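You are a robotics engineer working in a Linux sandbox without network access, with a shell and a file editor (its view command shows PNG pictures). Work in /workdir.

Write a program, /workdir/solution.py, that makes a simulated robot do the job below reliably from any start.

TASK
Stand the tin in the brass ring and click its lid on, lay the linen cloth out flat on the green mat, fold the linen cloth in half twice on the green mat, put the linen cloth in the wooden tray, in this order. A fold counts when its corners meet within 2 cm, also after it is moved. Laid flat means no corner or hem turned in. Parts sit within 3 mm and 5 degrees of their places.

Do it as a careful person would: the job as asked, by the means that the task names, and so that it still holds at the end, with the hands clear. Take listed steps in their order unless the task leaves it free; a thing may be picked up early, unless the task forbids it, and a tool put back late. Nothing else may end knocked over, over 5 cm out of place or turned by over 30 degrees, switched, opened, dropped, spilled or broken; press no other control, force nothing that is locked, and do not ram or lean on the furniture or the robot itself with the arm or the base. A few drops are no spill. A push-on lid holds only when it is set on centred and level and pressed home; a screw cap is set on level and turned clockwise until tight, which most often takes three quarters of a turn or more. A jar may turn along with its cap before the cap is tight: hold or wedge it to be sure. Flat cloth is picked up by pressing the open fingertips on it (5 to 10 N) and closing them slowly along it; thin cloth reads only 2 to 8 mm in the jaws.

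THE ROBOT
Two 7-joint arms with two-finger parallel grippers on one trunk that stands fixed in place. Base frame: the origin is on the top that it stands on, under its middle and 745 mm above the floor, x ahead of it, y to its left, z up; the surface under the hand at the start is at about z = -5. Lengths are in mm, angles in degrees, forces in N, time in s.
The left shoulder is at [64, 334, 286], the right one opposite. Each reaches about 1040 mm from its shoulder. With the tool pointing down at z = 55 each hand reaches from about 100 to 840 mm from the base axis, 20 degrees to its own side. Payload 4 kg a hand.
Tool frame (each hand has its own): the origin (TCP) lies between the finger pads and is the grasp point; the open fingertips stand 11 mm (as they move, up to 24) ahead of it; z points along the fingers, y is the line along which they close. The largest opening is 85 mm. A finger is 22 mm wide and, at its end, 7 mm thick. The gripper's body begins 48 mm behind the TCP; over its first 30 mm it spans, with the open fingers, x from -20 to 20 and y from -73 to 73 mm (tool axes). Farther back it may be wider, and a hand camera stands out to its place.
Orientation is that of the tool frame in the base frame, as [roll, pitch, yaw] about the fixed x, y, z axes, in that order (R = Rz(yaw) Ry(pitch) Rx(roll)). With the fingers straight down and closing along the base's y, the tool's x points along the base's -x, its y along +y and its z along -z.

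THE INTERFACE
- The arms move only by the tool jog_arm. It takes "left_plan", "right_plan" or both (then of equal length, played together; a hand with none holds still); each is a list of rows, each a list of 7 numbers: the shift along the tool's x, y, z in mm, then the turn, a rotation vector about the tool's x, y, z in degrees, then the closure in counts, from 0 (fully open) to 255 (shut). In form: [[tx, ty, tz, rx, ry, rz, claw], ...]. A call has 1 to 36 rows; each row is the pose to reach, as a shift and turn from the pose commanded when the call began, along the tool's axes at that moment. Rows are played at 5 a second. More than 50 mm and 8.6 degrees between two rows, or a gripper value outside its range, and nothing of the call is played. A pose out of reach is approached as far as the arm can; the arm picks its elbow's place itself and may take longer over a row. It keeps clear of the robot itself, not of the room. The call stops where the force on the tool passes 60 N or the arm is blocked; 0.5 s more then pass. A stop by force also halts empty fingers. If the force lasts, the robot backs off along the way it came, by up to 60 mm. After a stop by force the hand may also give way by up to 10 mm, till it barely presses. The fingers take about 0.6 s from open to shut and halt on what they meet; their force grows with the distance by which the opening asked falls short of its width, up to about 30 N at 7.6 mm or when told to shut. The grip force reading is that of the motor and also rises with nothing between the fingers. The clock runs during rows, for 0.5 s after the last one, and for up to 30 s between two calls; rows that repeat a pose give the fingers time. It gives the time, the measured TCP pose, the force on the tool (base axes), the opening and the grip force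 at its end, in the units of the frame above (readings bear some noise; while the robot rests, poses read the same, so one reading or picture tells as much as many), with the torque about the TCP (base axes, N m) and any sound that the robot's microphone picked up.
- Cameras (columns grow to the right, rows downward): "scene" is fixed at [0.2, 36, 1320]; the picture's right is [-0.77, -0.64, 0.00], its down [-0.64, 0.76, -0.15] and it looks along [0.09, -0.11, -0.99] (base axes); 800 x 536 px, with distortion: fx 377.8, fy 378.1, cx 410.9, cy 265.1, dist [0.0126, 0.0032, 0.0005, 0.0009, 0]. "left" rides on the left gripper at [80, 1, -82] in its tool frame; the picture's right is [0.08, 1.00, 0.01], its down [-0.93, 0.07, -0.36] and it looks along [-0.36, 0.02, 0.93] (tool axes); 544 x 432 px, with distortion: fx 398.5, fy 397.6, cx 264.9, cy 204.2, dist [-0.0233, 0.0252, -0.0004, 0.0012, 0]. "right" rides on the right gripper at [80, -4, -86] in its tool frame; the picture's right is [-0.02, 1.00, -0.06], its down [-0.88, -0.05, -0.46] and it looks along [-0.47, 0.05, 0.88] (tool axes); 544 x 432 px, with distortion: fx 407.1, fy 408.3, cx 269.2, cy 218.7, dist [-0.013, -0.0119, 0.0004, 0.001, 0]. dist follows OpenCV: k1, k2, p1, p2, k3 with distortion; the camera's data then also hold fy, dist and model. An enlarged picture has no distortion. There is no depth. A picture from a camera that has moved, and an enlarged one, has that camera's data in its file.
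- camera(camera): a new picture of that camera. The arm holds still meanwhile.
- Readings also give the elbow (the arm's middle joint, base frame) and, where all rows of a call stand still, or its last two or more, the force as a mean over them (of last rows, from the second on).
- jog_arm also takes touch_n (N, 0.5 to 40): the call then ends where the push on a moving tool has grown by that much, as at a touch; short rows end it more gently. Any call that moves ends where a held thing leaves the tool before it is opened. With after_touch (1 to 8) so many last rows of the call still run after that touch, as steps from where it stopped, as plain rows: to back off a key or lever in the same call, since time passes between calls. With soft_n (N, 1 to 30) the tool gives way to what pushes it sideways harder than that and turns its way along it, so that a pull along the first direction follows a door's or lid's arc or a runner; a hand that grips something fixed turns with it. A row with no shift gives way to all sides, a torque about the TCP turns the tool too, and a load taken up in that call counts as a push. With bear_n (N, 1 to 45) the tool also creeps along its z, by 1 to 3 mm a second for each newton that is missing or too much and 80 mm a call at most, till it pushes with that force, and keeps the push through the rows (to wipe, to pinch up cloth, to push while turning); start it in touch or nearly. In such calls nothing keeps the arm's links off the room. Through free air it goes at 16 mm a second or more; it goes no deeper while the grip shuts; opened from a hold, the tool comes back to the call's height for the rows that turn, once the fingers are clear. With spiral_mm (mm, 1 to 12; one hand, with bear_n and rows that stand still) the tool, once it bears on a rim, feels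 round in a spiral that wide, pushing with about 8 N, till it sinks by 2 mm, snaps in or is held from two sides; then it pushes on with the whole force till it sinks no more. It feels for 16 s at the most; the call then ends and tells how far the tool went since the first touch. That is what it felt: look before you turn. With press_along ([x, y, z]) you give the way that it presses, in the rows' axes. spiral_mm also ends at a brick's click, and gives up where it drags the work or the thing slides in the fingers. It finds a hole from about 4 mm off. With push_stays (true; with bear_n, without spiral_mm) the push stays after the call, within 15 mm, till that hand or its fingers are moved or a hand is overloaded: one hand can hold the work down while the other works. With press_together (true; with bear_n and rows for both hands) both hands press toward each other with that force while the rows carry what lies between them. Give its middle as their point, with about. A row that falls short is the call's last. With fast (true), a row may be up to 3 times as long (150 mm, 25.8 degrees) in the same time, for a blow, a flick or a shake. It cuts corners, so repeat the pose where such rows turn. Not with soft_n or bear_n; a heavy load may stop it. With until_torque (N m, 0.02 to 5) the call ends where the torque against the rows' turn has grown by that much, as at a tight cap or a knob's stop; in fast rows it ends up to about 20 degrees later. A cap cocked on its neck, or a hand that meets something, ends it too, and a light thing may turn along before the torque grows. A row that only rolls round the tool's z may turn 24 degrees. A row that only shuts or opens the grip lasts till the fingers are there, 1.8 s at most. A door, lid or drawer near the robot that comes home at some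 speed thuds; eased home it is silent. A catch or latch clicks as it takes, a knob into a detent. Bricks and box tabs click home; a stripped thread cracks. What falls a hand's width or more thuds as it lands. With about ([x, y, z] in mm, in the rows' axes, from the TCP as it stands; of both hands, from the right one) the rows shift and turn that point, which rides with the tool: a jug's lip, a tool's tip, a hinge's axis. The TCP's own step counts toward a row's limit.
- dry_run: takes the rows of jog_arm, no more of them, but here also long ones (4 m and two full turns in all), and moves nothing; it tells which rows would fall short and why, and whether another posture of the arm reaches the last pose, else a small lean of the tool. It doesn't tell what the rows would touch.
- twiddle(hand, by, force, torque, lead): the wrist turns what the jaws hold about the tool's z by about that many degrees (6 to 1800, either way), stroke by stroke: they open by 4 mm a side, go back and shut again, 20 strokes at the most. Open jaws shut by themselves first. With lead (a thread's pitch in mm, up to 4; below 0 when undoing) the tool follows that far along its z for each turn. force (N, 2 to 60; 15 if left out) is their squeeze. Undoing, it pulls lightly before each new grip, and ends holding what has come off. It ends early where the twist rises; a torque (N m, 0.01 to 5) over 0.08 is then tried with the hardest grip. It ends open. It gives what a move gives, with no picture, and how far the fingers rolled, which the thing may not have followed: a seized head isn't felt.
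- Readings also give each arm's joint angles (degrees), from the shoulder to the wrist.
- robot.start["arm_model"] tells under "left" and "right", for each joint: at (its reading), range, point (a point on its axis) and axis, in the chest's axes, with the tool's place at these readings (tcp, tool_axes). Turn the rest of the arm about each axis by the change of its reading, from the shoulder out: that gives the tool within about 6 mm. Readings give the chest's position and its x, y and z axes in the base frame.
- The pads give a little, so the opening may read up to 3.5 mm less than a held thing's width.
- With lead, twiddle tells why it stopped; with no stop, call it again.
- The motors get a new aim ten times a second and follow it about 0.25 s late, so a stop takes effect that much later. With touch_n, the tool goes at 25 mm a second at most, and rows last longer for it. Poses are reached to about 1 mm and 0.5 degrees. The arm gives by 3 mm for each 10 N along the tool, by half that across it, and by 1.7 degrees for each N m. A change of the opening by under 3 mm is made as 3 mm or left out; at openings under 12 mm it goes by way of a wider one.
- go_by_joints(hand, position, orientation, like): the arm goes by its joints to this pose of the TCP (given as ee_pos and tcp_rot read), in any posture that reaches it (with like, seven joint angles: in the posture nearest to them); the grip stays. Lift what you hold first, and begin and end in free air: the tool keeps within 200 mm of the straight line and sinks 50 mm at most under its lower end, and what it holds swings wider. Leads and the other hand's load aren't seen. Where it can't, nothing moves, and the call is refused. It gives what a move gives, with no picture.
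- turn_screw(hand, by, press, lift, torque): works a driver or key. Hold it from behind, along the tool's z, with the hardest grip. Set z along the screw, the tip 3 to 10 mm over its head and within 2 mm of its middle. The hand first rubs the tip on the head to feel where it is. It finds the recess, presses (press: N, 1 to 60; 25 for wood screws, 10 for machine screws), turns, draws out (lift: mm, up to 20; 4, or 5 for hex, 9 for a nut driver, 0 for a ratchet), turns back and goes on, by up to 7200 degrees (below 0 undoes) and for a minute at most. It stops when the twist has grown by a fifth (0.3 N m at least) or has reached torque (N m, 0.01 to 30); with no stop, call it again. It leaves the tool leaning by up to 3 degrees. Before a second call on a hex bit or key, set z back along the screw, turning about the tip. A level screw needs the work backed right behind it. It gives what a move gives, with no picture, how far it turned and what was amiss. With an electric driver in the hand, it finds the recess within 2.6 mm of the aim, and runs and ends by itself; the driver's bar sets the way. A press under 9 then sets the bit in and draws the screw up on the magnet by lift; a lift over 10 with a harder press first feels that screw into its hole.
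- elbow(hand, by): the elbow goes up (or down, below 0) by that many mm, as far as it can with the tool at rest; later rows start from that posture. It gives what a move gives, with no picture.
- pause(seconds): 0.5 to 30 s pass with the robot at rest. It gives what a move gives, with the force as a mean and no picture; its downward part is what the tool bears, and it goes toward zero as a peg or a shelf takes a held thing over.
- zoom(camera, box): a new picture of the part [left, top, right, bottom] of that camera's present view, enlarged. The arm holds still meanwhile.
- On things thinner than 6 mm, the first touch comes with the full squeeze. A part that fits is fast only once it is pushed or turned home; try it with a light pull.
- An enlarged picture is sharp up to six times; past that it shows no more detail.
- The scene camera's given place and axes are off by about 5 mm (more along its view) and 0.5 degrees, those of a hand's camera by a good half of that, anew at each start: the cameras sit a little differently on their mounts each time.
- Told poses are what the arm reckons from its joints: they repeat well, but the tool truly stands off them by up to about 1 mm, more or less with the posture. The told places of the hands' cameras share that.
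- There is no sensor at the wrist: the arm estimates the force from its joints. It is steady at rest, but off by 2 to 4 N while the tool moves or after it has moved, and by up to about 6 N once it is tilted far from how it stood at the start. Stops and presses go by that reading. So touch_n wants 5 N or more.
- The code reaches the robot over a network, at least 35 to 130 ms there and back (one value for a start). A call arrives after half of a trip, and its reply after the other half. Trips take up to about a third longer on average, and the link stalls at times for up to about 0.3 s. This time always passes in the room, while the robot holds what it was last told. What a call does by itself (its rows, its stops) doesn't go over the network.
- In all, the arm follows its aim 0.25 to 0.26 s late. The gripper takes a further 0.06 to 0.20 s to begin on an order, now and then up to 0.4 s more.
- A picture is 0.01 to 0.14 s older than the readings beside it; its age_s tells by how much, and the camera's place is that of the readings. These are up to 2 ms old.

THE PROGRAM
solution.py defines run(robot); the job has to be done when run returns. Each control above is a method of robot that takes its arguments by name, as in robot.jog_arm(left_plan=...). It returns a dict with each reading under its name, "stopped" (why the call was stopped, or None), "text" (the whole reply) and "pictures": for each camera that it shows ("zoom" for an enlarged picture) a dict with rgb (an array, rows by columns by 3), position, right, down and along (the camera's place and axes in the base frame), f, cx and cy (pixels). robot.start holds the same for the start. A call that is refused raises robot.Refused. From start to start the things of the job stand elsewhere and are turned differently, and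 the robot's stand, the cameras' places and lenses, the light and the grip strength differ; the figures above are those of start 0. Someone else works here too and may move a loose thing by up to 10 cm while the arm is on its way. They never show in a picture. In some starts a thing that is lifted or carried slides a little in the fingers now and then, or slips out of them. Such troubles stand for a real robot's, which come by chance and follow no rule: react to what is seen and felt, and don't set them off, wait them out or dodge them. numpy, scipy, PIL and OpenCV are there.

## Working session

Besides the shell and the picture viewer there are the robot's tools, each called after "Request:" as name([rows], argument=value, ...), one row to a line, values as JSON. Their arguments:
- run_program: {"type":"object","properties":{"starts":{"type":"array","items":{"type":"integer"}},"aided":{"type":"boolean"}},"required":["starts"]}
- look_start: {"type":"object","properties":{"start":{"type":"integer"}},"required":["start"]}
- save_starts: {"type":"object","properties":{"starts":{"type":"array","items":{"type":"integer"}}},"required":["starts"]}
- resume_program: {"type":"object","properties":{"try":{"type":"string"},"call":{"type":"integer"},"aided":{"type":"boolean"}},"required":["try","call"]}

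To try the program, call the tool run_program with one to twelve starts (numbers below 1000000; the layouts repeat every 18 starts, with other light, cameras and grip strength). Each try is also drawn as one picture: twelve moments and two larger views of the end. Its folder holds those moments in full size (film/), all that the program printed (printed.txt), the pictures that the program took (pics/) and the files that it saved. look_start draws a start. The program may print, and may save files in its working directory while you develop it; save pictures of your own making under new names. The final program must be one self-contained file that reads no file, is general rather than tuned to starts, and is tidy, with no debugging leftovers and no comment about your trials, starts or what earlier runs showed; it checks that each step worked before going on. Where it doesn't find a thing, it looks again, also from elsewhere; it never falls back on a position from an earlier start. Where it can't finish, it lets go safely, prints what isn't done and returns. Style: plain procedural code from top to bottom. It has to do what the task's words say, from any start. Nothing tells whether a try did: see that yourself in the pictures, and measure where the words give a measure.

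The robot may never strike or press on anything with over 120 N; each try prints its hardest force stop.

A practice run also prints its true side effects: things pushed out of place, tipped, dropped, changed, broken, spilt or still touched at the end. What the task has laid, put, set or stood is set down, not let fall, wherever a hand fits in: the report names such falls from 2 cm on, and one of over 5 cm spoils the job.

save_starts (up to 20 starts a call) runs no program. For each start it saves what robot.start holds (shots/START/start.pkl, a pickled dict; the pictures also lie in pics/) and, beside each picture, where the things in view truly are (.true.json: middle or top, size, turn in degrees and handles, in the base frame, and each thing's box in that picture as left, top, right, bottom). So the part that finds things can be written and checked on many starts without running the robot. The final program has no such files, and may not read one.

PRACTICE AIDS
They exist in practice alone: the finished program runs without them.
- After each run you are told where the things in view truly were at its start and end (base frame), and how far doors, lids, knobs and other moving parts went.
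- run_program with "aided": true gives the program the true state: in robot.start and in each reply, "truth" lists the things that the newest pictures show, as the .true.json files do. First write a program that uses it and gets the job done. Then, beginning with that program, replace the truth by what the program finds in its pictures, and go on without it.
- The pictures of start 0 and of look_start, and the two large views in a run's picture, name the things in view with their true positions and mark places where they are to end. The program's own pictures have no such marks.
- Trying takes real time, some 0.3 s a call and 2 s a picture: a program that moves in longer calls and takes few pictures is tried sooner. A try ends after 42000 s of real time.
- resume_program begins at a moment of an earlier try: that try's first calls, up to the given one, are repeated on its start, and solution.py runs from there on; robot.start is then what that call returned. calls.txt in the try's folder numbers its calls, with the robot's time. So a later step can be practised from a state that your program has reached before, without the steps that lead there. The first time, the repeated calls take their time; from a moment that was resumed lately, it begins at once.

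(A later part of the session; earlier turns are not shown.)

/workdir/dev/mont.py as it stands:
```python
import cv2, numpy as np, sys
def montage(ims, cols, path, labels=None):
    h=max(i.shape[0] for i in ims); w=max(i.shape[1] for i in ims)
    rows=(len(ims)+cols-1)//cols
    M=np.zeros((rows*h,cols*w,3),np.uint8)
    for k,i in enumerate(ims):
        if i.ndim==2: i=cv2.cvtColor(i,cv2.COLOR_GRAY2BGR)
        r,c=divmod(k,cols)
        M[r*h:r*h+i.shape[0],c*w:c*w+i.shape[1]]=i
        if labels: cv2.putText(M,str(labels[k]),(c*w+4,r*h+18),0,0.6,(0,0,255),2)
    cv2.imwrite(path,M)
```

```bash
cd /workdir; cat src/c_tin.py src/d_clothsee.py
```

```text
# ---------------------------------------------------------------- getting to know the table

def survey_mat():
    """Find the mat with the scene camera and feel for its height."""
    park('left')
    found = find_mat(S['robot'].camera(camera='scene')['pictures']['scene'])
    if found is None:
        jump('right', np.array([520., -330, 300, 180, 0, 0, 0]))
        found = find_mat(S['robot'].camera(camera='scene')['pictures']['scene'])
    if found is None:
        raise GiveUp('the green mat was not found')
    angle, points = found
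    S['v'] = way(wrap(angle + 90, 180))
    S['u'] = way(heading(S['v']) + 90)
    S['back'], S['front'] = np.percentile(points @ S['v'], [.3, 99.7])
    S['end'], S['far end'] = np.percentile(points @ S['u'], [.3, 99.7])
    bare = spot(S['end'] + 300, -200)
    q = tip_pose(bare, 0, middle_yaw('right', bare), 0)
    jump('right', changed(q, height=150))
    move('right', changed(q, rise=40), changed(q, rise=22), step=25)
    if not touch_down('right', q, beyond=25):
        raise GiveUp('the mat was not felt')
    S['z0'] = pose('right')[2] - tip_ahead(0)
    log('mat', heading(S['u']), S['front'], S['end'], S['z0'])


def search(name, guesses):
    """Look for a round thing at the places given, and then all over the table's reachable part."""
    elsewhere = [spot(S['end'] + along, out) for along in (-50, 250, -250) for out in (-130, -380)]
    for xy in list(guesses) + elsewhere:
        found = find_round(name, look_at(xy, 420))
        if found is not None:
            return found[0]
    raise GiveUp('the %s was not found' % name)


def locate(name, guess):
    """The middle and the radius of a round thing, measured from close above it."""
    for _ in range(4):
        found = find_round(name, look_at(guess, 230))
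        if found is not None and length(found[0] - guess) < 15:
            log('  at', name, *found); log_truth('wax tin', 'tin lid')
            return found
        guess = search(name, [guess]) if found is None else found[0]
    raise GiveUp('the %s could not be made out' % name)


def calibrate_camera():
    """Find how the right hand's camera sits on its bracket from views of the ring and the lid from several sides."""
    for _ in range(3):
        ring = search('ring', [])
        sights = []
        for height, turn, aside in ((520, 0, 80), (230, 0, 60), (230, -90, 0), (230, -180, 60), (420, -180, 80)):
            shot = look_at(ring + S['u'] * aside, height, turn)
            sights += [(shot, k, found[0]) for k, name in enumerate(('ring', 'lid'))
                       if (found := find_round(name, shot)) is not None]
        z = S['z0'] + ROUND['ring'][0]
        start = [np.median([xy for _, k, xy in sights if k == n] or [ring], axis=0) for n in (0, 1)]
        sights = [(shot, k, xy) for shot, k, xy in sights if length(xy - start[k]) < 25]

        def misfit(x):
            places = x[6:].reshape(2, 3)
            off = [(project(with_mount_error(shot, x[:6]), places[k]) - project(shot, lifted(xy, z)))
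                   * (shot['position'][2] - z) / shot['f'] / .5 for shot, k, xy in sights]
            return np.concatenate([*off, x[:3] / 3, x[3:6] / .3, (places[:, 2] - z) / 2])

        fit = least_squares(misfit, np.r_[np.zeros(6), lifted(start, z).ravel()], loss='soft_l1', f_scale=2)
        log('calibration', len(sights), fit.x[:6].round(2).tolist(), fit.x[6:], fit.fun[:-8] / 2)
        if len(sights) >= 5 and np.abs(fit.fun).max() < 6:
            S['mount error'] = fit.x[:6]
            break
    S['ring'] = ring


def survey_tray():
    """Measure the tray, the ring in it and its large bay."""
    for height, turn in ((420, 0), (460, -30), (380, -90)):
        shot = look_at(S['ring'] + S['u'] * 105, height, turn)
        ring = find_round('ring', shot)
        tray = None if ring is None else find_tray(shot, ring[0])
        if tray is not None:
            middle, angle, size = tray
            small_bay = 2 * (size[0] / 2 - way(angle) @ (middle - ring[0])) - TRAY_WALL
            S['ring'], S['tray'] = ring[0], tray
            S['bay'] = middle + way(angle) * small_bay / 2, angle, size - [small_bay, 0] - 2 * TRAY_WALL
            log('bay', *S['bay'], truth('wooden tray', 'top'))
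            return
        S['ring'] = search('ring', [S['ring']])
    raise GiveUp('the tray was not found')


def survey_edges():
    """Measure the mat's front edge and its end with the hand camera, and choose where to work on the cloth."""
    tray_end = (corners_of(*S['tray']) @ S['u']).max()
    edge, end = spot(tray_end + 200, 0), spot(S['end'], -450)
    edge, S['v'] = find_mat_edge(look_at(edge - S['v'] * 120, 480), edge, S['v'])
    S['u'] = way(heading(S['v']) + 90)
    end = find_mat_edge(look_at(end + S['v'] * 90, 480), end, -S['u'])[0]
    S['front'], S['end'] = edge @ S['v'], end @ S['u']
    log('mat', heading(S['u']), S['front'], S['end'], S['z0'])


# ---------------------------------------------------------------- the tin and its lid

def tray_walls():
    """Points along the tray's walls and its divider."""
    points = []
    for box in (corners_of(*S['tray']), corners_of(*S['bay'])):
        points += [np.linspace(a, b, 60) for a, b in zip(box, np.roll(box, 1, 0))]
    return np.concatenate(points)


def plan_transfer(xy, radius, obstacles):
    """Poses to take a round thing and to hold it level over the ring, with room for the fingers at both."""
    gap = 2 * radius + 16
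    options = []
    for tilt in range(-24, 25, 2):
        for end_yaw in S['tray'][1] + 180 * np.arange(-2, 3):
            ends = [tip_pose(S['ring'], height, end_yaw, 2 * radius, way(end_yaw) * tilt) for height in (15, 130)]
            if not all(in_reach('right', q) and posture('right', q)[3] > 28 for q in ends):
                continue
            for turn in range(-90, 91, 10):
                yaw = end_yaw + turn
                if not all(in_reach('right', tip_pose(xy, height, yaw, gap, way(yaw) * tilt)) for height in (0, 130)):
                    continue
                off = np.abs((obstacles - xy) @ way(np.array([yaw, yaw + 90])).T) - [11, gap / 2 + 12]
                room = off.max(1).min()
                options.append((abs(tilt) + abs(turn) / 10 + 3 * max(6 - room, 0) + abs(end_yaw - 180) / 60,
                                yaw, end_yaw, tilt))
    if not options:
        raise GiveUp('the ring is out of reach')
    return (gap, *min(options)[1:])


def press(force, **options):
    q = pose('right')
    play({'right': [q] * 8}, bear_n=force, press_along=(tool_axes(q).T @ [0, 0, -1]).tolist(), **options)


def take_to_ring(name, xy, radius, obstacles, grip_height, seat):
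    """Grip a round thing so high above its foot, and press it into its seat in the ring. True if it got there."""
    gap, yaw, end_yaw, tilt = plan_transfer(xy, radius, obstacles)
    log('take', name, gap, yaw, end_yaw, tilt)
    down = tip_pose(xy, 0, yaw, gap, way(yaw) * tilt)
    jump('right', changed(down, rise=115, opening=85))
    move('right', changed(down, rise=55, opening=85))
    still = find_round(name, snap())
    if still is None or length(still[0] - xy) > 7:
        log('moved', still)
        return False
    if move('right', changed(down, rise=42), changed(down, rise=13), step=5, touch_n=12):
        return False
    touch_down('right', down)
    floor = pose('right')[2] - down[2]
    grip = tip_pose(xy, floor + grip_height, yaw, 2 * radius, way(yaw) * tilt)
    play({'right': [changed(grip, opening=w) for w in (gap, gap, 2 * radius + 6, 2 * radius, 2 * radius - 12)]})
    log_hand('gripped %.1f' % floor, 'right')
    if abs(opening('right') - 2 * radius) > 7:
        move('right', changed('right', opening=gap))
        return False
    home = changed(tip_pose(S['ring'], seat + grip_height, end_yaw, 2 * radius, way(end_yaw) * tilt),
                   opening=2 * radius - 12)
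    clear = max(TRAY_RIM + 8, seat + 16) - seat
    over = changed(home, rise=clear)
    up = changed('right', rise=over[2] - pose('right')[2])
    move('right', up, up, over, over, changed(home, rise=16), step=20)
    log_hand('over', 'right')
    if abs(opening('right') - 2 * radius) < 7:
        touch_down('right', home)
        log_hand('touched %.1f' % (pose('right')[2] - home[2]), 'right')
        if pose('right')[2] - home[2] > 4:
            press(8, spiral_mm=7)
            log_hand('seated %.1f' % (pose('right')[2] - home[2]), 'right')
    arrived = abs(opening('right') - 2 * radius) < 7
    play({'right': [changed('right', opening=w) for w in (2 * radius + 4, gap, gap)]})
    return arrived


def stand_tin_in_ring():
    xy = search('tin', [S['tray'][0]])
    for _ in range(6):
        S['ring'] = locate('ring', S['ring'])[0]
        lid = search('lid', [S['tray'][0]])
        xy, radius = locate('tin', xy)
        obstacles = np.vstack([tray_walls(), lid + way(np.arange(0, 360, 10)) * (radius + 2)])
        if take_to_ring('tin', xy, radius, obstacles, 15, TRAY_FLOOR):
            xy, radius = locate('tin', S['ring'])
            if length(xy - S['ring']) < 3:
                S['ring'] = xy
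                return
    raise GiveUp('the tin would not go into the ring')


def click_lid_on():
    xy, radius = locate('lid', search('lid', [S['tray'][0]]))
    seat, S['heard'] = TRAY_FLOOR + .79 * radius, ''
    for _ in range(6):
        if length(xy - S['ring']) > 3:
            take_to_ring('lid', xy, radius, tray_walls(), 1.5, seat)
        else:
            _, _, yaw, tilt = plan_transfer(xy, radius, tray_walls())
            top = tip_pose(xy, seat + 11, yaw, 0, way(yaw) * tilt)
            jump('right', changed(top, rise=80))
            move('right', changed(top, rise=18))
            touch_down('right', top)
            for force in (15, 30, 45):
                if 'snap' not in S['heard']:
                    press(force)
                    log_hand('pressed %.1f' % (pose('right')[2] - top[2]), 'right')
            if 'snap' in S['heard']:
                return
        xy = locate('lid', S['ring'])[0]
    raise GiveUp('the lid would not click on')


# ---------------------------------------------------------------- seeing the cloth

def circle(middle, radius, z):
    return lifted(np.asarray(middle) + radius * way(np.arange(0, 360, 20)), z)


def open_mat(view):
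    """The cells of a plan view in which nothing but the mat or the cloth can show."""
    z0, picture = S['z0'], view['picture']
    free = covered(view, [spot(along, out) for along in (S['end'], S['far end']) for out in (0, S['back'] - S['front'])])
    tray = corners_of(*S['tray'])
    hiding = [[lifted(tray, z0), lifted(tray, z0 + TRAY_RIM + 2)],
              [circle([0, 0], 58, z0), circle([-60, 0], 58, z0), circle([10, 0], 62, z0 + 90), circle([-30, 0], 40, 350)]]
    hiding += [[circle(foot, 76, z0), circle(foot, 62, 330)] for foot in FOOT.values()]
    for body in hiding:
        free &= ~covered(view, shadow(picture, np.vstack(body), z0))
    return grown(free & view['seen'], -4)


def find_stripes(picture, middle):
    """Points on the cloth's blue stripes, wherever it lies, or None."""
    view = plan_view(picture, middle, 400, S['z0'] + 12)
    blue = blur(view['colour'][..., 2] - view['colour'][..., 0], 1)
    light = view['colour'][..., 2]
    thin = cv2.morphologyEx(blue, cv2.MORPH_TOPHAT, cv2.getStructuringElement(cv2.MORPH_ELLIPSE, (13, 13)))
    dark = cv2.morphologyEx(view['colour'][..., 0], cv2.MORPH_BLACKHAT, np.ones((13, 13)))
    stripes = grown(view['seen'], -8) & (thin > .04) & (dark > .04) & (light > np.median(light[view['seen']]) + .05)
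    stripes &= cv2.morphologyEx(light, cv2.MORPH_BLACKHAT, np.ones((13, 13))) < 2 * thin
    density = blur(stripes, 35)
    if density.max() < .02:
        return None
    labels = ndimage.label(grown(stripes & (blur(stripes, 5) > .12), 22))[0]
    return view['grid'][stripes & (labels == np.argmax(np.bincount(labels[stripes])[1:]) + 1)]


def find_cloth(picture, middle):
    """The cloth's shape where it lies on the open mat, or None."""
    view = plan_view(picture, middle, 400, S['z0'] + 2)
    free = open_mat(view)
    green = blur(view['colour'] @ GREEN, .6)
    top = np.percentile(green[free], 90)
    values, cut = np.clip(green[free], top - .45, top), top - .12
    for _ in range(8):
        if not (values < cut).any():
            return None
        cut = (np.median(values[values < cut]) + np.median(values[values >= cut])) / 2
    pale = grown(grown(free & (green < cut), -2), 2)
    core = largest(grown(pale, -7))
    if core.sum() < 3000:
        return None
    mask = ndimage.binary_fill_holes(largest(pale & grown(core, 30)))
    edge = outline(view, mask)
    blue = blur(view['colour'][..., 2] - view['colour'][..., 0], 1.2)
    slope = (cv2.Sobel(blue, cv2.CV_32F, 1, 0) + 1j * cv2.Sobel(blue, cv2.CV_32F, 0, 1)) * grown(mask, -4)
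    cloth = dict(view, mask=mask, edge=edge, hidden=~grown(free, -3)[cells(view, edge)],
                 middle=view['grid'][mask].mean(0), stripes=-slope ** 2)
    cloth['tips'] = find_tips(cloth)
    return cloth


def fit_line(points):
    """A line through points: its middle, its direction and the points' mean distance from it."""
    middle = points.mean(0)
    _, spread, axes = np.linalg.svd(points - middle, full_matrices=False)
    return middle, axes[0] * np.sign(axes[0] @ (points[-1] - points[0]) + 1e-9), spread[1] / np.sqrt(len(points))


def crossing(first, second):
    return first[0] + first[1] * cross(second[0] - first[0], second[1]) / (cross(first[1], second[1]) + 1e-9)


def find_tips(cloth):
    """The points of the outline, each with a measure of how much it looks like one of the cloth's own corners."""
    edge, count = cloth['edge'], len(cloth['edge'])

    def bend(near, far):
        before, after = np.roll(edge, near, 0) - np.roll(edge, far, 0), np.roll(edge, -far, 0) - np.roll(edge, -near, 0)
        return np.degrees(np.arctan2(cross(before, after), (before * after).sum(1)))

    tips = []
    for i in np.flatnonzero((bend(0, 9) == ndimage.maximum_filter1d(bend(0, 9), 25, mode='wrap')) & (bend(3, 16) > 35)):
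        if cloth['hidden'][(i + np.arange(-8, 9)) % count].any():
            continue
        sides = [fit_line(edge[(i + sign * np.arange(4, 34)) % count]) for sign in (1, -1)]
        angle = max((heading(sides[1][1]) - heading(sides[0][1]) + 60) % 360 - 60, 0)
        inner = edge[i] + way(heading(sides[0][1]) + angle / 2) * 12
        stripes = cloth['stripes'][covered(cloth, circle(inner, 30, 0)[:, :2])]
        order = abs(stripes.sum()) / (np.abs(stripes).sum() + 1e-9)
        skew = max(abs(wrap(heading(side[1]) - np.degrees(np.angle(stripes.sum())) / 2, 90)) for side in sides)
        blunt = length(crossing(*sides) - edge[i])
        faults = [(angle - 90) / 18, skew / 14, max(side[2] for side in sides) / 1.3, max(blunt - 2, 0) / 2.5, (1 - order) / .35]
        tips.append(dict(index=i, at=edge[i], corner=float(np.exp(-np.square(faults).sum() / 2))))
    return tips


def four_sides(cloth):
    """The quadrangle that fits the outline: its corners, and how far the outline strays from its sides and corners."""
    edge = cloth['edge']
    angle = cv2.minAreaRect(np.float32(edge))[2]
    ends = [np.argmax(edge @ way(angle + 45 + 90 * k)) for k in range(4)]
    runs = [edge[(a + np.arange(max((b - a) % len(edge), 20))) % len(edge)][6:-6] for a, b in zip(ends, np.roll(ends, -1))]
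    lines = [fit_line(run) for run in runs]
    corners = np.array([crossing(lines[k - 1], lines[k]) for k in range(4)])
    wavy = max(np.abs(cross(run - line[0], line[1])).max() for run, line in zip(runs, lines))
    blunt = max((corners[k] - edge[ends[k]]) @ way(angle + 45 + 90 * k) for k in range(4))
    return corners, wavy, blunt


def side_lengths(corners):
    return np.linalg.norm(np.roll(corners, -1, 0) - corners, axis=1)


def look_at_cloth():
    """The cloth on the mat as seen from above the place of work, or None."""
    park('left')
    middle = spot(S['work'], -175)
    log_tag('cloth')
    cloth = find_cloth(look_at(middle, 560), middle)
    log_cloth(cloth)
    return cloth
```

```bash
cd /workdir; cat src/e_cloth.py src/f_fold.py src/y_run.py src/z_dev.py dev/guard.py
```

```text
# ---------------------------------------------------------------- handling the cloth

PINCH = 42  # the opening from which the fingertips gather a ridge of cloth
HELD = .5  # the jaws read more than this with cloth in them
SIDE = {'left': 1, 'right': -1}
HAND_BALLS = np.array([[0, 0, -60, 48], [0, 35, -60, 32], [0, -35, -60, 32], [85, 0, -90, 32],
                       [55, 0, -160, 50], [0, 0, -250, 50]], float)


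def hand_balls(q):
    return q[:3] + HAND_BALLS[:, :3] @ tool_axes(q).T


def usable(hand, q):
    """Whether the arm reaches the pose with its hand clear of the trunk and of both arms' feet."""
    posts = np.array([[15, 0], FOOT['left'], FOOT['right']])
    gaps = np.linalg.norm(hand_balls(q)[:, None, :2] - posts, axis=-1) - HAND_BALLS[:, 3:]
    return gaps.min() > 58 and in_reach(hand, q)


def arms_apart(left, right):
    arms = [np.linspace(FOOT[hand], wrist(q)[:2], 25) for hand, q in zip(HANDS, (left, right))]
    gaps = np.linalg.norm(hand_balls(left)[:, None] - hand_balls(right), axis=-1) - HAND_BALLS[:, 3:] - HAND_BALLS[:, 3]
    return np.linalg.norm(arms[0][:, None] - arms[1], axis=-1).min() > 135 and gaps.min() > 25


def hold_pose(hand, xy, height, yaw, opening=0, lean=(0, 0)):
    """Like tip_pose, leaning toward the arm's foot or away from it as far as the reach asks."""
    outward = unit(xy - FOOT[hand]) * (1 if length(xy - FOOT[hand]) > 450 else -1)
    for slant in np.arange(0, 40, 1.):
        q = tip_pose(xy, height, yaw, opening, lean + outward * slant)
        joints = posture(hand, q)
        if joints is not None and 24 < joints[3] < 140:
            break
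    return q


def pinch_poses(hand, xy, yaw, opening=PINCH):
    """The usable poses with both open fingertips on the mat, for this yaw and for the opposite one."""
    poses = []
    for angle in yaw + 180 * np.arange(-3, 4):
        if abs(angle - middle_yaw(hand, xy)) < 180:
            toward = way(angle) * np.sign(way(angle) @ (FOOT[hand] - xy)) * (1 if length(xy - FOOT[hand]) < 450 else -1)
            leaning = (tip_pose(xy, 0, angle, opening, toward * slant) for slant in range(0, 25, 3))
            poses.append(next((q for q in leaning if usable(hand, q)), None))
    return [q for q in poses if q is not None]


def pair(middle, axis, span, height, turns=(0, 0), lean=0):
    """Both hands shut, span apart along the axis, the left one at its head and leaning out by `lean`."""
    return {hand: hold_pose(hand, middle + SIDE[hand] * way(axis) * span / 2, height, axis + turn,
                            lean=-way(axis) * lean * (hand == 'left')) for hand, turn in zip(HANDS, turns)}


def set_down(goals):
    """Bring the fingertips down until they touch."""
    for hand in sorted(goals, reverse=True):
        jump(hand, changed(goals[hand], height=135))
    play(in_step([{hand: changed(q, rise=up) for hand, q in goals.items()} for up in (40, 20, 8)], 25, 7))
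    for hand, q in goals.items():
        touch_down(hand, q)


def gathering(hand, press=2.4):
    """Rows that press the open fingertips on the cloth and shut them along it."""
    wide = 85 - S['claw'][hand] / 3
    return [changed(hand, rise=tip_ahead(w) - tip_ahead(wide) - press, opening=w)
            for w in (wide, *np.linspace(wide, 13, 5), 0, 0)]


def pinch(goals):
    set_down(goals)
    log_hand('down', *goals)
    play({hand: gathering(hand) for hand in goals})
    log_hand('pinch', *goals)
    if min(map(opening, goals)) < HELD:
        raise Mishap('the fingers got no cloth')


def check_held():
    log_hand('held')
    if min(map(opening, HANDS)) < HELD:
        raise Mishap('the cloth slipped out of a hand')


def let_go(axis, gap=18):
    """Open both hands a little and draw them off the ends of the ridge that they held."""
    play({hand: [changed(hand, opening=gap)] * 2 for hand in HANDS})
    apart = {hand: changed(hand, pose(hand)[:2] + SIDE[hand] * way(axis) * 28, rise=16) for hand in HANDS}
    play(in_step([apart, {hand: changed(q, height=135) for hand, q in apart.items()}], 18, 7))


def drag_out(hand):
    """Hang the cloth from one hand and lay it down at full length at the place of work."""
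    q = pose(hand)
    low, high = (150, 290) if hand == 'right' else (20, 220)
    yaw = np.clip(q[3], low, high)
    begin = tip_place(q)
    path = [(begin, max(q[2] - S['z0'], 50), q[3]), (spot(S['work'] - 40, -190), max(q[2], 150), yaw),
            (spot(S['work'] + 40, -160), 400, yaw), (spot(S['work'] + 230, -150), 400, yaw),
            (spot(S['work'] - 90, -160), 50, yaw), (spot(S['work'] - 130, -160), 16, yaw)]
    carry([{hand: hold_pose(hand, *point)} for point in path], 38)
    play({hand: [changed(hand, opening=50)] * 2})


def put_down():
    """After a mishap, lay down on the mat what is still held."""
    for _ in range(3):
        holding = [hand for hand in HANDS if S['claw'][hand] > 240 and opening(hand) > HELD]
        log_hand('put down')
        for hand in HANDS:
            if hand not in holding[-1:] and S['claw'][hand] > 200:
                play({hand: [changed(hand, rise=3, opening=40)] * 2})
        for hand in HANDS:
            if holding and hand != holding[-1]:
                park(hand)
        try:
            if holding:
                drag_out(holding[-1])
            return
        except Mishap:
            continue


def tray_room(xy):
    """How far a point lies outside the tray."""
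    return -cv2.pointPolygonTest(np.float32(corners_of(*S['tray'])), tuple(map(float, xy)), True)


def fetch_cloth():
    """Find the cloth by its stripes, take it by the end that is nearest to the place of work and draw it there."""
    park('left')
    log_tag('heap')
    for place in (spot(S['end'], -380), spot(S['work'], -200), S['bay'][0], spot(S['end'] - 200, -380)):
        points = find_stripes(look_at(place, 500, -30), place)
        if points is not None and length(points.mean(0) - place) > 110:
            points = find_stripes(look_at(points.mean(0), 500, -30), points.mean(0))
        if points is not None:
            break
    else:
        raise GiveUp('the cloth was not found')
    middle = points.mean(0)
    goal = spot(S['work'] - 80, -100) + S['dice'].normal(size=2) * 60 * S['fetches']
    S['fetches'] += 1
    for xy in points[np.argsort(np.linalg.norm(points - goal, axis=1))][20::10]:
        xy = xy + unit(middle - xy) * 14
        poses = pinch_poses('right', xy, heading(middle - xy))
        if poses and abs(tray_room(xy)) > 45:
            log('fetch', xy, middle); log_truth('linen cloth')
            pinch({'right': min(poses, key=lambda q: abs(q[3] - 220))})
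            return drag_out('right')
    raise GiveUp('the cloth lies out of reach')


def grips_at(cloth, hand, tip, axis):
    """Pinches near a tip with both fingertips on the cloth, as (cost, pose); best is a ridge along the axis."""
    near = cloth['grid'][covered(cloth, circle(tip['at'], 70, 0)[:, :2]) & cloth['mask']]
    near = near[np.argsort(np.linalg.norm(near - tip['at'], axis=1))]
    prints = np.array([[x, y] for x in (-12, 12) for y in (-PINCH / 2 - 11, 0, PINCH / 2 + 11)])
    grips = []
    for turn in (0, 30, -30, 60, -60, 90):
        yaw = axis + turn
        fits = cloth['mask'][cells(cloth, near[:, None] + prints @ way(np.array([yaw, yaw + 90])))].all(1)
        xy = near[fits.argmax()]
        if fits.any() and min(tray_room(xy + way(yaw + 90) * y) for y in (-34, 0, 34)) > 17:
            grips += [(abs(turn) / 250 + length(xy - tip['at']) / 150 + length(q[4:6]) / 100, q)
                      for q in pinch_poses(hand, xy, yaw)]
    return grips


def choose_pair(cloth):
    """Pinches at the two tips that most likely are the ends of one hem: (poses, whether both look like corners)."""
    edge, count = cloth['edge'], len(cloth['edge'])
    stripes = (blur(cloth['stripes'].real, 10) + 1j * blur(cloth['stripes'].imag, 10))[cells(cloth, edge)]
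    along = (np.roll(edge, -10, 0) - np.roll(edge, 10, 0)) @ [1, 1j]
    like_hem = np.exp(-(wrap(np.degrees(np.angle(along) - np.angle(stripes) / 2), 90) / 12) ** 2 / 2)
    pairs = []
    for a in cloth['tips']:
        for b in cloth['tips']:
            apart = length(a['at'] - b['at'])
            if apart < 190:
                continue
            run, first = min(((q['index'] - p['index']) % count, p['index']) for p, q in ((a, b), (b, a)))
            hem = like_hem[(first + np.arange(run)) % count].mean() * np.clip((apart / run - .8) / .15, 0, 1)
            score = min(apart, 320) / 300 * (.5 + 1.5 * hem) + .7 * (a['corner'] + b['corner']) - max(apart - 360, 0) / 60
            if all(np.linalg.norm(S['let go'] - tip['at'], axis=1).min() < 60 for tip in (a, b)):
                score -= 1
            pairs.append((score + S['dice'].normal() * .05, a, b))
    best = (-9, None, False)
    for score, a, b in sorted(pairs, key=lambda entry: -entry[0]):
        axis = heading(a['at'] - b['at'])
        turn = wrap(heading(S['u']) - axis)
        if score - .4 < best[0] or abs(turn) > 125:
            continue
        right_grips = grips_at(cloth, 'right', b, axis)
        for left_cost, left in grips_at(cloth, 'left', a, axis):
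            for right_cost, right in right_grips:
                twist = np.abs([left[3] + turn - 120, right[3] + turn - 190])
                total = score - left_cost - right_cost - abs(turn) / 400 - twist.sum() / 3000
                if total > best[0] and twist.max() < 135 and arms_apart(left, right):
                    best = total, {'left': left, 'right': right}, min(a['corner'], b['corner']) > .25
                    log_pair = (round(score, 2), round(total, 2), a['at'], b['at'], a['corner'], b['corner'], turn)
    if best[1]: log('pair', *log_pair)  # dev
    return best[1:]


def shake_out(cloth):
    """Take the cloth by one tip and lay it down anew."""
    options = [(tip['corner'] + length(tip['at'] - cloth['middle']) / 200 - cost + S['dice'].normal() * .1, hand, q)
               for tip in cloth['tips'] for hand in HANDS
               for cost, q in grips_at(cloth, hand, tip, heading(tip['at'] - cloth['middle']))]
    if not options:
        return fetch_cloth()
    _, hand, q = max(options, key=lambda option: option[0])
    log('shake', hand, q)
    if hand == 'left':
        park('right')
    pinch({hand: q})
    drag_out(hand)


def spread(goals, by_corners):
    """Hang the cloth from two points, draw it taut between them and lay it down toward the front.

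    Held by its corners, it is let go just past the table's edge, where the pinched ridges fall out.
    """
    pinch(goals)
    left, right = tip_place(goals['left']), tip_place(goals['right'])
    middle, span, square = (left + right) / 2, length(left - right) - 6, heading(S['u'])
    axis = square - wrap(square - heading(left - right))
    turns = [goals[hand][3] - axis for hand in HANDS]
    air = spot(S['work'], -200)
    carry([pair(middle, axis, span, 40, turns)]
          + [pair(middle + (air - middle) * t, axis + (square - axis) * t, span, 130 + 210 * min(1, 1.5 * t), turns)
             for t in np.linspace(0, 1, 7)], 40)
    check_held()
    taut = play(in_step([pair(air, square, min(span + 160, 380), 340, turns)], 2.4, 7), touch_n=5)
    check_held()
    span = length(tip_place(pose('left')) - tip_place(pose('right'))) - 8
    log('span', span, by_corners, bool(taut))
    last = 22 if by_corners and taut and span > 265 else -30
    carry([pair(spot(S['work'], out), square, span, height, turns)
           for out, height in ((-200, 339), (-305, 335), (-295, 300), (last - 50, 45), (last, 14))], 28)
    S['let go'] = np.array([tip_place(pose(hand)) for hand in HANDS])
    let_go(square, 36)


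def pull_back(cloth):
    """Press on the two rear corners of a cloth that hangs over the front edge, and slide it onto the mat."""
    inner = cloth['grid'][grown(cloth['mask'], -17)]
    left, right = [inner[np.argmax(inner @ (SIDE[hand] * S['u'] - S['v']))] for hand in HANDS]
    span = length(left - right)
    if span < 190:
        return shake_out(cloth)
    out = min(-np.clip(span + 34, 320, 350) + 3, (left + right) @ S['v'] / 2 - S['front'] - 15)
    log('pull back', left, right, span, out)
    if out < -375:
        return shake_out(cloth)
    ends = pair(spot(S['work'], out), heading(S['u']), span, 0)
    set_down({hand: tip_pose(xy, 0, ends[hand][3], 0, ends[hand][4:6]) for hand, xy in zip(HANDS, (left, right))})
    play({hand: [changed(hand, rise=-1.5)] * 2 for hand in HANDS})
    log_hand('pressing')
    carry([{hand: changed(hand, ends[hand][:2], rise=-S['pressed'][hand]) for hand in HANDS}], 8)
    log_hand('slid')
    play({hand: [changed(hand, rise=up) for up in (0, 3, 20, 50, 80, 110)] for hand in HANDS})


def flat_corners(cloth):
    """The corners of the cloth if it lies flat and wholly on the mat, else None."""
    corners, wavy, blunt = four_sides(cloth)
    sides = side_lengths(corners)
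    skew = abs(length(corners[0] - corners[2]) - length(corners[1] - corners[3]))
    flat = wavy < 4.5 and blunt < 5 and sides.min() > 290 and np.ptp(sides) < 9 and skew < 14
    return corners if flat and not cloth['hidden'].any() else None


def lay_flat():
    for _ in range(12):
        try:
            cloth = look_at_cloth()
            if cloth is None:
                fetch_cloth()
                continue
            corners = flat_corners(cloth)
            if corners is not None:
                S['side'] = side_lengths(corners).mean()
                return corners
            in_front = cloth['edge'] @ S['v'] > S['front'] - 12
            if (cloth['hidden'] & ~in_front).mean() > .15:
                fetch_cloth()
            elif (cloth['hidden'] & in_front).sum() > 150:
                pull_back(cloth)
            else:
                goals, by_corners = choose_pair(cloth)
                spread(goals, by_corners) if goals else shake_out(cloth)
        except Mishap as mishap:
            log('MISHAP', mishap)
            put_down()
    raise GiveUp('the cloth would not lie flat')


def across(corners):
    """The two pairs of opposite sides' middles; the pair that lies more along the mat comes first."""
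    middles = (corners + np.roll(corners, -1, 0)) / 2
    return sorted((middles[[0, 2]], middles[[1, 3]]), key=lambda ends: -abs(unit(ends[0] - ends[1]) @ S['u']))


def fold_once(corners):
    """Lift the cloth by the middles of two opposite hems and draw it in over the table's edge, which smooths it."""
    right, left = sorted(across(corners)[0], key=lambda xy: xy @ S['u'])
    middle, axis, span, square = (left + right) / 2, heading(left - right), length(left - right) - 26, heading(S['u'])
    pinch({hand: min(pinch_poses(hand, middle + SIDE[hand] * way(axis) * span / 2, axis), key=lambda q: abs(q[3] - axis))
           for hand in HANDS})
    half, span = S['side'] / 2, span - 2
    for turn in range(0, 31, 3):
        rest = spot(S['work'], -half * np.abs(way(turn)).sum() - 14)
        if abs(square + turn - 90 - middle_yaw('right', rest)) < 160:
            break
    outside, inside = spot(S['work'], 75), spot(S['work'], -110)
    carry([pair(middle, axis, span, 30), pair(middle + S['v'] * 30, square, span, half)], 25)
    check_held()
    carry([pair(outside, square, span, half), pair(outside, square, span, 25)], 25)
    carry([pair(inside + (rest - inside) * t, square + turn * t, span, 12 - 6 * t) for t in np.linspace(0, 1, 5)], 20)
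    let_go(square + turn)
    log('FOLD1 turn', turn)
    return four_sides(look_at_cloth())[0]


def fold_again(corners):
    """Lift the folded cloth by the middles of its long sides and draw it in over the table's edge.

    The right hand raises the crease first, so that both layers arch where the left hand then gathers them.
    """
    crease, hems = sorted(across(corners)[1], key=lambda xy: xy @ S['v'])
    axis, square, half = heading(hems - crease), heading(S['u']), S['side'] / 2
    crease, hems = crease + way(axis) * 7, hems - way(axis) * 16
    middle, span = (crease + hems) / 2, length(hems - crease)
    lean = 14
    left = tip_pose(hems, 0, axis, PINCH, -way(axis) * lean)
    pinch({'right': min(pinch_poses('right', crease, axis), key=lambda q: abs(q[3] - axis))})
    move('right', changed('right', rise=4), hold_pose('right', crease, 25, axis), step=8)
    jump('left', changed(left, left[:2] + way(axis) * 60, height=135))
    move('left', changed(left, left[:2] + way(axis) * 10, rise=45), changed(left, rise=25), changed(left, rise=8), step=20)
    log_peek('left')
    touch_down('left', left)
    play({'left': gathering('left')})
    log_hand('both layers'); log_peek('left')
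    outside = spot(S['work'] + 40, 85)
    carry([pair(middle, axis, span, 30, lean=lean), pair(middle, axis, span, half - 5, lean=lean)], 16)
    check_held()
    carry([pair(middle + (outside - middle) * t, axis + (square - axis) * t, span, half - 5, lean=lean)
           for t in np.linspace(0, 1, 9)] + [pair(outside, square, span, 25, lean=lean)], 20)
    carry([pair(spot(S['work'] + 40, out), square, span, height, lean=lean) for out, height in ((-100, 14), (-half - 25, 8))], 20)
    let_go(square)
    log('FOLD2')
    return four_sides(look_at_cloth())[0]


def wake_up(robot):
    S.update({'robot': robot, 'reply': robot.start, 'z0': 0., 'mount error': np.zeros(6), 'heard': '',
              'claw': {hand: claw(robot.start[hand + '_width']) for hand in HANDS},
              'pressed': {hand: 0 for hand in HANDS},
              'dice': np.random.default_rng(0), 'fetches': 0, 'let go': np.zeros((2, 2))})
    q = pose('right')
    S['mount'] = reframed(robot.start['pictures']['right'], -tool_axes(q).T @ q[:3], tool_axes(q).T)


def run(robot):
    robot = Counted(robot)  # dev
    wake_up(robot)
    survey_mat()
    calibrate_camera()
    survey_tray()
    survey_edges()
    stand_tin_in_ring()
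    click_lid_on()
    survey_tray()
    S['work'] = max((corners_of(*S['tray']) @ S['u']).max() + 195, FOOT['right'] @ S['u'] - 50)
    log('WORK', S['work'])
    fold_again(fold_once(lay_flat()))
import sys, pickle, time, os
_log = open('log.txt', 'a') if not os.environ.get('OFFLINE') else sys.stdout
_t0 = time.time()
def log(*a):
    if not os.environ.get('QUIET'): print(*[np.round(x, 1).tolist() if isinstance(x, np.ndarray) else round(float(x), 2) if isinstance(x, (float, np.floating)) else x for x in a], file=_log, flush=True)
def log_reply():
    r = S['reply']
    extra = {k: v for k, v in r.items() if not k.startswith(('left_', 'right_', 'chest')) and k not in ('text', 'clock', 'truth', 'pictures') and v and 'joints allow' not in k and not k.startswith('stopped in')}
    if extra and not (len(extra) == 1 and 'as much as was asked' in str(extra)): log('   !', r['clock'], str(extra)[:260])
def log_hand(tag, *hands):
    r = S['reply']
    for h in hands or HANDS:
        log(tag, h[0], 't', r['clock'], 'rt %.0f' % (time.time() - _t0), 'call', S['robot'].calls, pose(h), 'F', r[h + '_ft_force'], 'w', r[h + '_width'], r[h + '_grip_force'], 'J', np.round(r[h + '_joint angles']).astype(int).tolist())
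def log_shot(shot, reply):
    S['n'] = S.get('n', 0) + 1
    S['truth'] = reply.get('truth', [])
    state = {k: v for k, v in S.items() if k not in ('robot', 'mount', 'reply')}
    state['mount'] = {k: v for k, v in S['mount'].items() if k != 'rgb'}; state['reply'] = {k: v for k, v in S['reply'].items() if k != 'pictures'}
    pickle.dump(dict(pic=shot, tag=S.get('tag', ''), S=state, call=S['robot'].calls, last=dict(truth=S['truth'])), open('snap%02d.pkl' % S['n'], 'wb'))
    log('  snap', S['n'], S.get('tag', ''), 'call', S['robot'].calls, 't', S['reply']['clock'])
def log_tag(t): S['tag'] = t
def truth(name, key='centre'):
    for t in S.get('truth', []):
        if t['name'] == name and key in t: return t
def log_truth(*names):
    for n in names:
        t = truth(n)
        if t: log('    TRUE', n, {k: v for k, v in t.items() if k not in ('name', 'box', 'corners')})
class Counted:
    def __init__(self, robot): self.robot = robot; self.calls = 0; self.start = robot.start; self.Refused = robot.Refused
    def __getattr__(self, name):
        def call(**kw):
            self.calls += 1
            return getattr(self.robot, name)(**kw)
        return call
def resume(robot, path):
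    S.update(pickle.load(open(path, 'rb'))['S']); S['robot'] = Counted(robot); S['n'] = 0
    r = S['reply'] = robot.start if 'left_width' in robot.start else S['robot'].pause(seconds=.5)
    S['claw'] = {h: (255 if r[h + '_width'] < 10 else claw(r[h + '_width'] - 12) if r[h + '_grip_force'] > 10 else claw(round(r[h + '_width']))) for h in HANDS}
    S['pressed'] = {h: 0 for h in HANDS}
def uv(p): return [round(float(np.dot(p[:2], S['u']) - S['work'])), round(float(np.dot(p[:2], S['v']) - S['front']))] + [round(z - S['z0']) for z in p[2:]]
def log_cloth(cloth):
    t = truth('linen cloth')
    if t: log('CLOTH', t['lies_open'], 'top', round(t['top_z'] - S['z0']), [uv(p) for p in t['own_corners']])
    if cloth is not None:
        c, wavy, blunt = four_sides(cloth)
        log('   seen', side_lengths(c).round(), 'wavy %.1f blunt %.1f' % (wavy, blunt), 'hidden', cloth['hidden'].sum(), [uv(p) for p in c])
def log_peek(cam):
    S['truth'] = S['robot'].camera(camera=cam).get('truth', []); log_cloth(None)
def fake_state(robot, st):
    import json
    T = sum([json.load(open(f'/workdir/shots/{st}/pics/000_{c}.true.json'))['things'] for c in ('scene', 'left', 'right')], [])
    class R: start = pickle.load(open(f'/workdir/shots/{st}/start.pkl', 'rb'))
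    wake_up(R); S['robot'] = Counted(robot); r = S['reply'] = S['robot'].pause(seconds=.5)
    S['claw'] = {h: claw(round(r[h + '_width'])) for h in HANDS}
    m = [t for t in T if t['name'] == 'green mat'][0]; t = T[0]; b = [t for t in T if t['name'] == 'wooden tray' and 'top' in t][0]
    u, v = way(m['yaw']), way(m['yaw'] - 90); c = np.array(m['top'][:2])
    S.update({'u': u, 'v': v, 'front': c @ v + 340, 'back': c @ v - 340, 'end': c @ u - 480, 'far end': c @ u + 480, 'z0': m['top'][2], 'tray': (np.array(t['centre'][:2]), t['yaw'], np.array(t['size'][:2])), 'bay': (np.array(b['top'][:2]), b['yaw'], np.array(b['size']))})
    S['work'] = max((corners_of(*S['tray']) @ S['u']).max() + 195, FOOT['right'] @ S['u'] - 50)
def log_zoom(c, rad=230, z=0):
    if 'scene' not in S: S['scene'] = {k: v for k, v in S['robot'].camera(camera='scene')['pictures']['scene'].items() if k != 'rgb'}
    px = project(S['scene'], circle(c, rad, z)); lo = np.maximum(px.min(0), 0); hi = np.minimum(px.max(0), [800, 536])
    S['truth'] = S['robot'].zoom(camera='scene', box=[int(lo[0]), int(lo[1]), int(hi[0]), int(hi[1])]).get('truth', []); log_cloth(None)
_run = run
def run(robot):
    import traceback
    try: _run(robot)
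    except Exception: log('CRASH', traceback.format_exc()[-900:])
    log_hand('END')
```

```bash
cd /workdir; cat dev/lib.py dev/cl_view.py dev/raw.py dev/show.py dev/sum.sh dev/x1.py dev/x2.py; ls runs/023_start3 runs/023_start3/film | head -80; nproc; free -g
```

```text
import os,glob,json,sys
os.environ['OFFLINE']='1'
sys.path.insert(0,'/workdir/dev')
from mont import montage
for _f in sorted(glob.glob('/workdir/src/*.py')): exec(compile(open(_f).read(),_f,'exec'))
def things(st):
    return sum([json.load(open(f'/workdir/shots/{st%18}/pics/000_{c}.true.json'))['things'] for c in('scene','left','right')],[])+[dict(name='green mat',top=[240,153,-4],size=[960,680],yaw=102)]
def thing(st,name,key='centre'): return [t for t in things(st) if t['name']==name and key in t][0]
def load(f):
    d=pickle.load(open(f,'rb')); S.update(d['S']); pic=d['pic']
    for k in ('position','right','down','along'): pic[k]=np.asarray(pic[k],float)
    if 'pose' not in pic and d.get('cam')=='right':
        S['reply']=d['last']; S['claw']={'left':0,'right':0}; pic['pose']=pose('right')
    d['start']=int(f.split('start')[1].split('/')[0]); d['label']=f.split('start')[1].replace('/snap',' ')[:-4]
    return d
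def snaps(pat,tags=None):
    for f in sorted(glob.glob(f'/workdir/runs/{pat}/snap*.pkl')):
        d=load(f)
        if tags is None or d['tag'] in tags.split(','): yield d
def bgr(view): return np.uint8(np.clip(np.exp(view['colour'])-8,0,255))[...,::-1].copy()
from lib import *
# usage: cl_view.py 'pattern' cols [lo:hi per run] [half]
pat,cols=sys.argv[1],int(sys.argv[2]); sl=slice(*[int(x) if x else None for x in (sys.argv[3] if len(sys.argv)>3 else ':').split(':')]); half=float(sys.argv[4]) if len(sys.argv)>4 else 270
W=1600//cols; ims=[];lab=[]
for r in sorted(sum([glob.glob('/workdir/runs/'+p) for p in pat.split(',')],[]),key=lambda r:(r.split('_start')[0],int(r.split('start')[1]))):
    fs=[f for f in sorted(glob.glob(r+'/snap*.pkl'),key=lambda f:int(f.split('snap')[1][:-4])) if pickle.load(open(f,'rb'))['tag'] in os.environ.get('TAGS','cloth').split(',')][sl]
    for f in fs:
        d=load(f); pic=d['pic']; t=np.linspace(-half,half,2*W)
        c=S['bay'][0] if d['tag']=='bay' else spot(S['work'],-170)
        G=c+t[None,:,None]*-S['u']+t[:,None,None]*-S['v']
        col,seen=sample(pic,G,S['z0']); im=cv2.resize(np.uint8(np.clip(np.exp(col)-8,0,255))[...,::-1]*seen[...,None],(W,W),interpolation=cv2.INTER_AREA)
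        T=truth('linen cloth')
        for k,p in enumerate(T['own_corners'] if T else []):
            p=shadow(pic,p,S['z0'])-c
            cv2.circle(im,(int(W/2-p@S['u']*W/2/half),int(W/2-p@S['v']*W/2/half)),3,[(0,0,255),(0,200,255),(255,0,255),(255,0,0)][k],1)
        cv2.putText(im,d['label']+(' %.0f'%(100*T['lies_open']) if T else ''),(2,12),0,.42,(0,0,255),1)
        ims.append(im)
montage(ims,cols,'/workdir/out/m1.png')
import sys, glob, pickle, cv2, os
sys.path.insert(0,'/workdir/dev')
from mont import montage
pat,tags,cols=sys.argv[1],sys.argv[2].split(','),int(sys.argv[3]); sl=slice(*[int(x) if x else None for x in (sys.argv[4] if len(sys.argv)>4 else ':').split(':')])
ims=[];lab=[]
for f in sorted(glob.glob('/workdir/runs/'+pat+'/snap*.pkl')):
    d=pickle.load(open(f,'rb'))
    if d['tag'] in tags or tags==['*']:
        i=d['pic']['rgb'][...,::-1]; W=1600//cols
        ims.append(cv2.resize(i,(W,i.shape[0]*W//i.shape[1]),interpolation=cv2.INTER_AREA)); lab.append(f.split('start')[1].replace('/snap',' ')[:-4]+' '+d['tag'])
montage(ims[sl],cols,'/workdir/out/m1.png',lab[sl])
import sys, glob, os, cv2
sys.path.insert(0,'/workdir/dev')
from mont import montage
def rundir(a):
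    ds=sorted(glob.glob('/workdir/runs/*'))
    return ds[-1] if a=='last' else [d for d in ds if os.path.basename(d).startswith('%03d'%int(a))][0]
if __name__=='__main__':
    d=rundir(sys.argv[1]); pat=sys.argv[2] if len(sys.argv)>2 else '*'
    lo=int(sys.argv[3]) if len(sys.argv)>3 else 1; hi=int(sys.argv[4]) if len(sys.argv)>4 else 99999
    W=int(sys.argv[5]) if len(sys.argv)>5 else 400
    fs=[f for f in sorted(glob.glob(d+'/pics/*_%s.png'%pat)) if lo<=int(os.path.basename(f).split('_')[0])<=hi]
    ims=[cv2.imread(f) for f in fs]
    ims=[i[:, (i.shape[1]-int(i.shape[0]*1.25))//2:(i.shape[1]+int(i.shape[0]*1.25))//2] if i.shape[1]>1.3*i.shape[0] else i for i in ims]
    ims=[cv2.resize(i,(W,int(i.shape[0]*W/i.shape[1])),interpolation=cv2.INTER_AREA) for i in ims]
    montage(ims,min(len(ims),1600//W),'/workdir/out/m1.png',[os.path.basename(f)[:-4] for f in fs]); print(d,len(fs))
for d in $(ls -d /workdir/runs/$1* | sort -t t -k4 -n); do echo -n "$(basename $d): "; awk '/^CLOTH/{printf "%s ",$2} /^span/{printf "(%d%s%s) ",$2,($3=="True"?"C":""),($4=="True"?"":"~")} /^MISHAP/{printf "[M:%s %s %s] ",$3,$4,$NF} /^pull back/{printf "PB "} /^fetch/{printf "F "} /^shake/{printf "SH "} /^FOLD/{printf "%s ",$1} /^TRAY/{printf "TRAY "} /^both layers l/{printf "w=%s ",$21} /out of reach/{printf "OOR "} /refused/{printf "REF "} /^take/{printf "%s ",$2} /Error|GiveUp|Mishap:/{printf "<<%s>> ",$0} /^END r/{printf "t=%s rt=%s",$4,$6}' $d/log.txt; echo; done
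def run(robot):
    resume(robot, '/workdir/runs/021_start0/snap16.pkl')
    for f in (5, 10, 15, 20, 25, 30, 35, 45):
        play({'right': [pose('right')] * 8}, bear_n=f); log_hand('f%d' % f, 'right'); log([l for l in S['reply']['text'].split('\n') if not l.startswith(('left', 'right', 'chest'))])
    snap(); log_truth('wax tin', 'tin lid')
    move('right', changed('right', rise=6), step=2); log_hand('up', 'right'); snap(); log_truth('wax tin', 'tin lid')
def run(robot):
    fake_state(robot, 14)
    cloth = look_at_cloth(); U = heading(S['u'])
    D, C, B, A = np.array(truth('linen cloth')['own_corners'])[:, :2]
    e = unit(A - D); f = way(heading(e) - 90)
    l, r = A - e * 12 - f * 33, D + e * 12 - f * 33
    pinch({'left': tip_pose(l, 0, heading(e), 42), 'right': tip_pose(r, 0, heading(e), 42)})
    span = length(l - r); air = spot(S['work'], -200); log('span0', span)
    carry([pair((l + r) / 2, heading(e), span - 6, 40), pair(air, U, span - 60, 340)], 35)
    for d in (-50, -40, -30, -20, -15, -10, -5, 0, 5, 10, 15, 20, 25, -10):
        play(in_step([pair(air, U, span + d, 340)], 5, 7))
        r = S['reply']; log(d, length(tip_place(pose('left')) - tip_place(pose('right'))) - span, [round(float(np.dot(r[h + '_ft_force'][:2], S['u'])), 1) for h in HANDS], [opening(h) for h in HANDS], r['left_torque'], r['right_torque'])
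        if d in (-30, 0, 5, 10, 15, 20, 25, -10): S['robot'].camera(camera='right')
runs/023_start3:
calls.txt
film
film.png
log.txt
pics
printed.txt
snap01.pkl
snap02.pkl
snap03.pkl
snap04.pkl
snap05.pkl
snap06.pkl
snap07.pkl
snap08.pkl
snap09.pkl
snap10.pkl
snap11.pkl
snap12.pkl
snap13.pkl
snap14.pkl
snap15.pkl
snap16.pkl
snap17.pkl
snap18.pkl
snap19.pkl
snap20.pkl
snap21.pkl
snap22.pkl
snap23.pkl
snap24.pkl
snap25.pkl
snap26.pkl
snap27.pkl
snap28.pkl
snap29.pkl
snap30.pkl
snap31.pkl
snap32.pkl
snap33.pkl
snap34.pkl
solution.py

runs/023_start3/film:
00_0s.png
01_24s.png
02_62s.png
03_91s.png
04_118s.png
05_149s.png
06_197s.png
07_254s.png
08_319s.png
09_403s.png
10_532s.png
11_654s.png
2
               total        used        free      shared  buff/cache   available
Mem:               3           0           3           0           0           3
Swap:              0           0           0
```

```bash
cd /workdir; python3 dev/show.py 24 right 98 999 400; cat runs/024_start14/log.txt | tail -22
```

```text
/workdir/runs/024_start14 10
   seen [341.0, 332.0, 340.0, 339.0] wavy 5.5 blunt 3.0 hidden 54 [[181, -7], [187, -347], [-145, -348], [-159, -8]]
down l t 201.6 rt 21 call 12 [328.5, 35.7, 18.3, 128.9, -0.1, 0.0, 129.0] F [-1.3, -1.1, 1.1] w 41.4 0.0 J [47, 39, 0, 116, 0, 25, 3]
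down r t 201.6 rt 21 call 12 [524.1, -206.0, 18.7, 129.0, 0.0, 0.0, 129.0] F [0.9, 0.7, 0.9] w 42.2 0.2 J [16, 45, 1, 99, -2, 36, -64]
pinch l t 214.2 rt 60 call 13 [329.0, 35.1, 19.9, 129.0, -0.2, -0.0, 255.0] F [-0.7, -0.8, 5.4] w 1.9 31.7 J [47, 39, -1, 116, 0, 26, 3]
pinch r t 214.2 rt 60 call 13 [524.4, -205.8, 20.7, 128.9, 0.3, 0.1, 255.0] F [0.7, 0.3, 3.1] w 2.2 3.4 J [16, 45, 1, 100, -2, 36, -64]
span0 310.99
-50 -50.18 [0.4, 0.0] [1.9, 2.2] [0.02, 0.14, 0.08] [-0.09, -0.08, -0.15]
-40 -41.12 [0.6, 0.8] [1.9, 2.2] [0.02, -0.06, 0.15] [-0.32, 0.02, -0.08]
-30 -27.96 [0.2, 1.3] [1.9, 2.2] [0.0, -0.03, 0.14] [-0.36, -0.12, 0.0]
-20 -21.05 [-0.0, 0.5] [1.9, 2.2] [-0.05, 0.17, 0.15] [-0.35, 0.06, -0.05]
-15 -15.33 [1.4, 0.9] [1.9, 2.2] [-0.23, -0.02, 0.0] [-0.36, 0.02, 0.04]
-10 -10.48 [-0.4, 1.2] [1.9, 2.2] [0.16, 0.14, 0.03] [-0.24, -0.12, -0.08]
-5 -4.47 [1.1, 0.9] [1.9, 2.2] [-0.26, -0.26, 0.16] [-0.16, -0.09, -0.09]
0 -0.32 [1.3, 0.2] [1.9, 2.2] [-0.18, 0.08, 0.1] [-0.07, 0.06, -0.07]
5 5.35 [0.7, 0.7] [1.9, 2.2] [-0.06, -0.12, -0.11] [-0.1, -0.06, -0.1]
10 8.97 [-1.7, 2.1] [1.9, 2.2] [0.0, -0.09, 0.16] [0.0, 0.0, -0.08]
15 12.57 [-4.0, 5.8] [1.9, 2.2] [-0.16, -0.16, 0.15] [-0.06, 0.02, -0.06]
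20 20.6 [-5.5, 4.9] [1.9, 2.2] [0.15, -0.01, -0.06] [-0.03, 0.08, -0.05]
25 24.19 [-4.9, 4.6] [1.9, 2.2] [0.19, -0.1, 0.15] [-0.08, 0.09, -0.07]
-10 -6.58 [0.8, -0.0] [1.9, 2.2] [0.06, -0.19, 0.15] [-0.01, -0.12, -0.12]
END l t 231.1 rt 122 call 37 [221.5, -68.3, 357.6, 128.7, 0.1, 0.1, 255.0] F [-1.4, -0.1, 1.3] w 1.9 32.0 J [64, 16, -5, 78, 2, 86, -18]
END r t 231.1 rt 122 call 37 [413.2, -304.5, 357.8, 129.0, 0.4, -0.3, 255.0] F [0.5, 0.4, -0.5] w 2.2 3.5 J [9, 5, 6, 92, 0, 83, -55]
```

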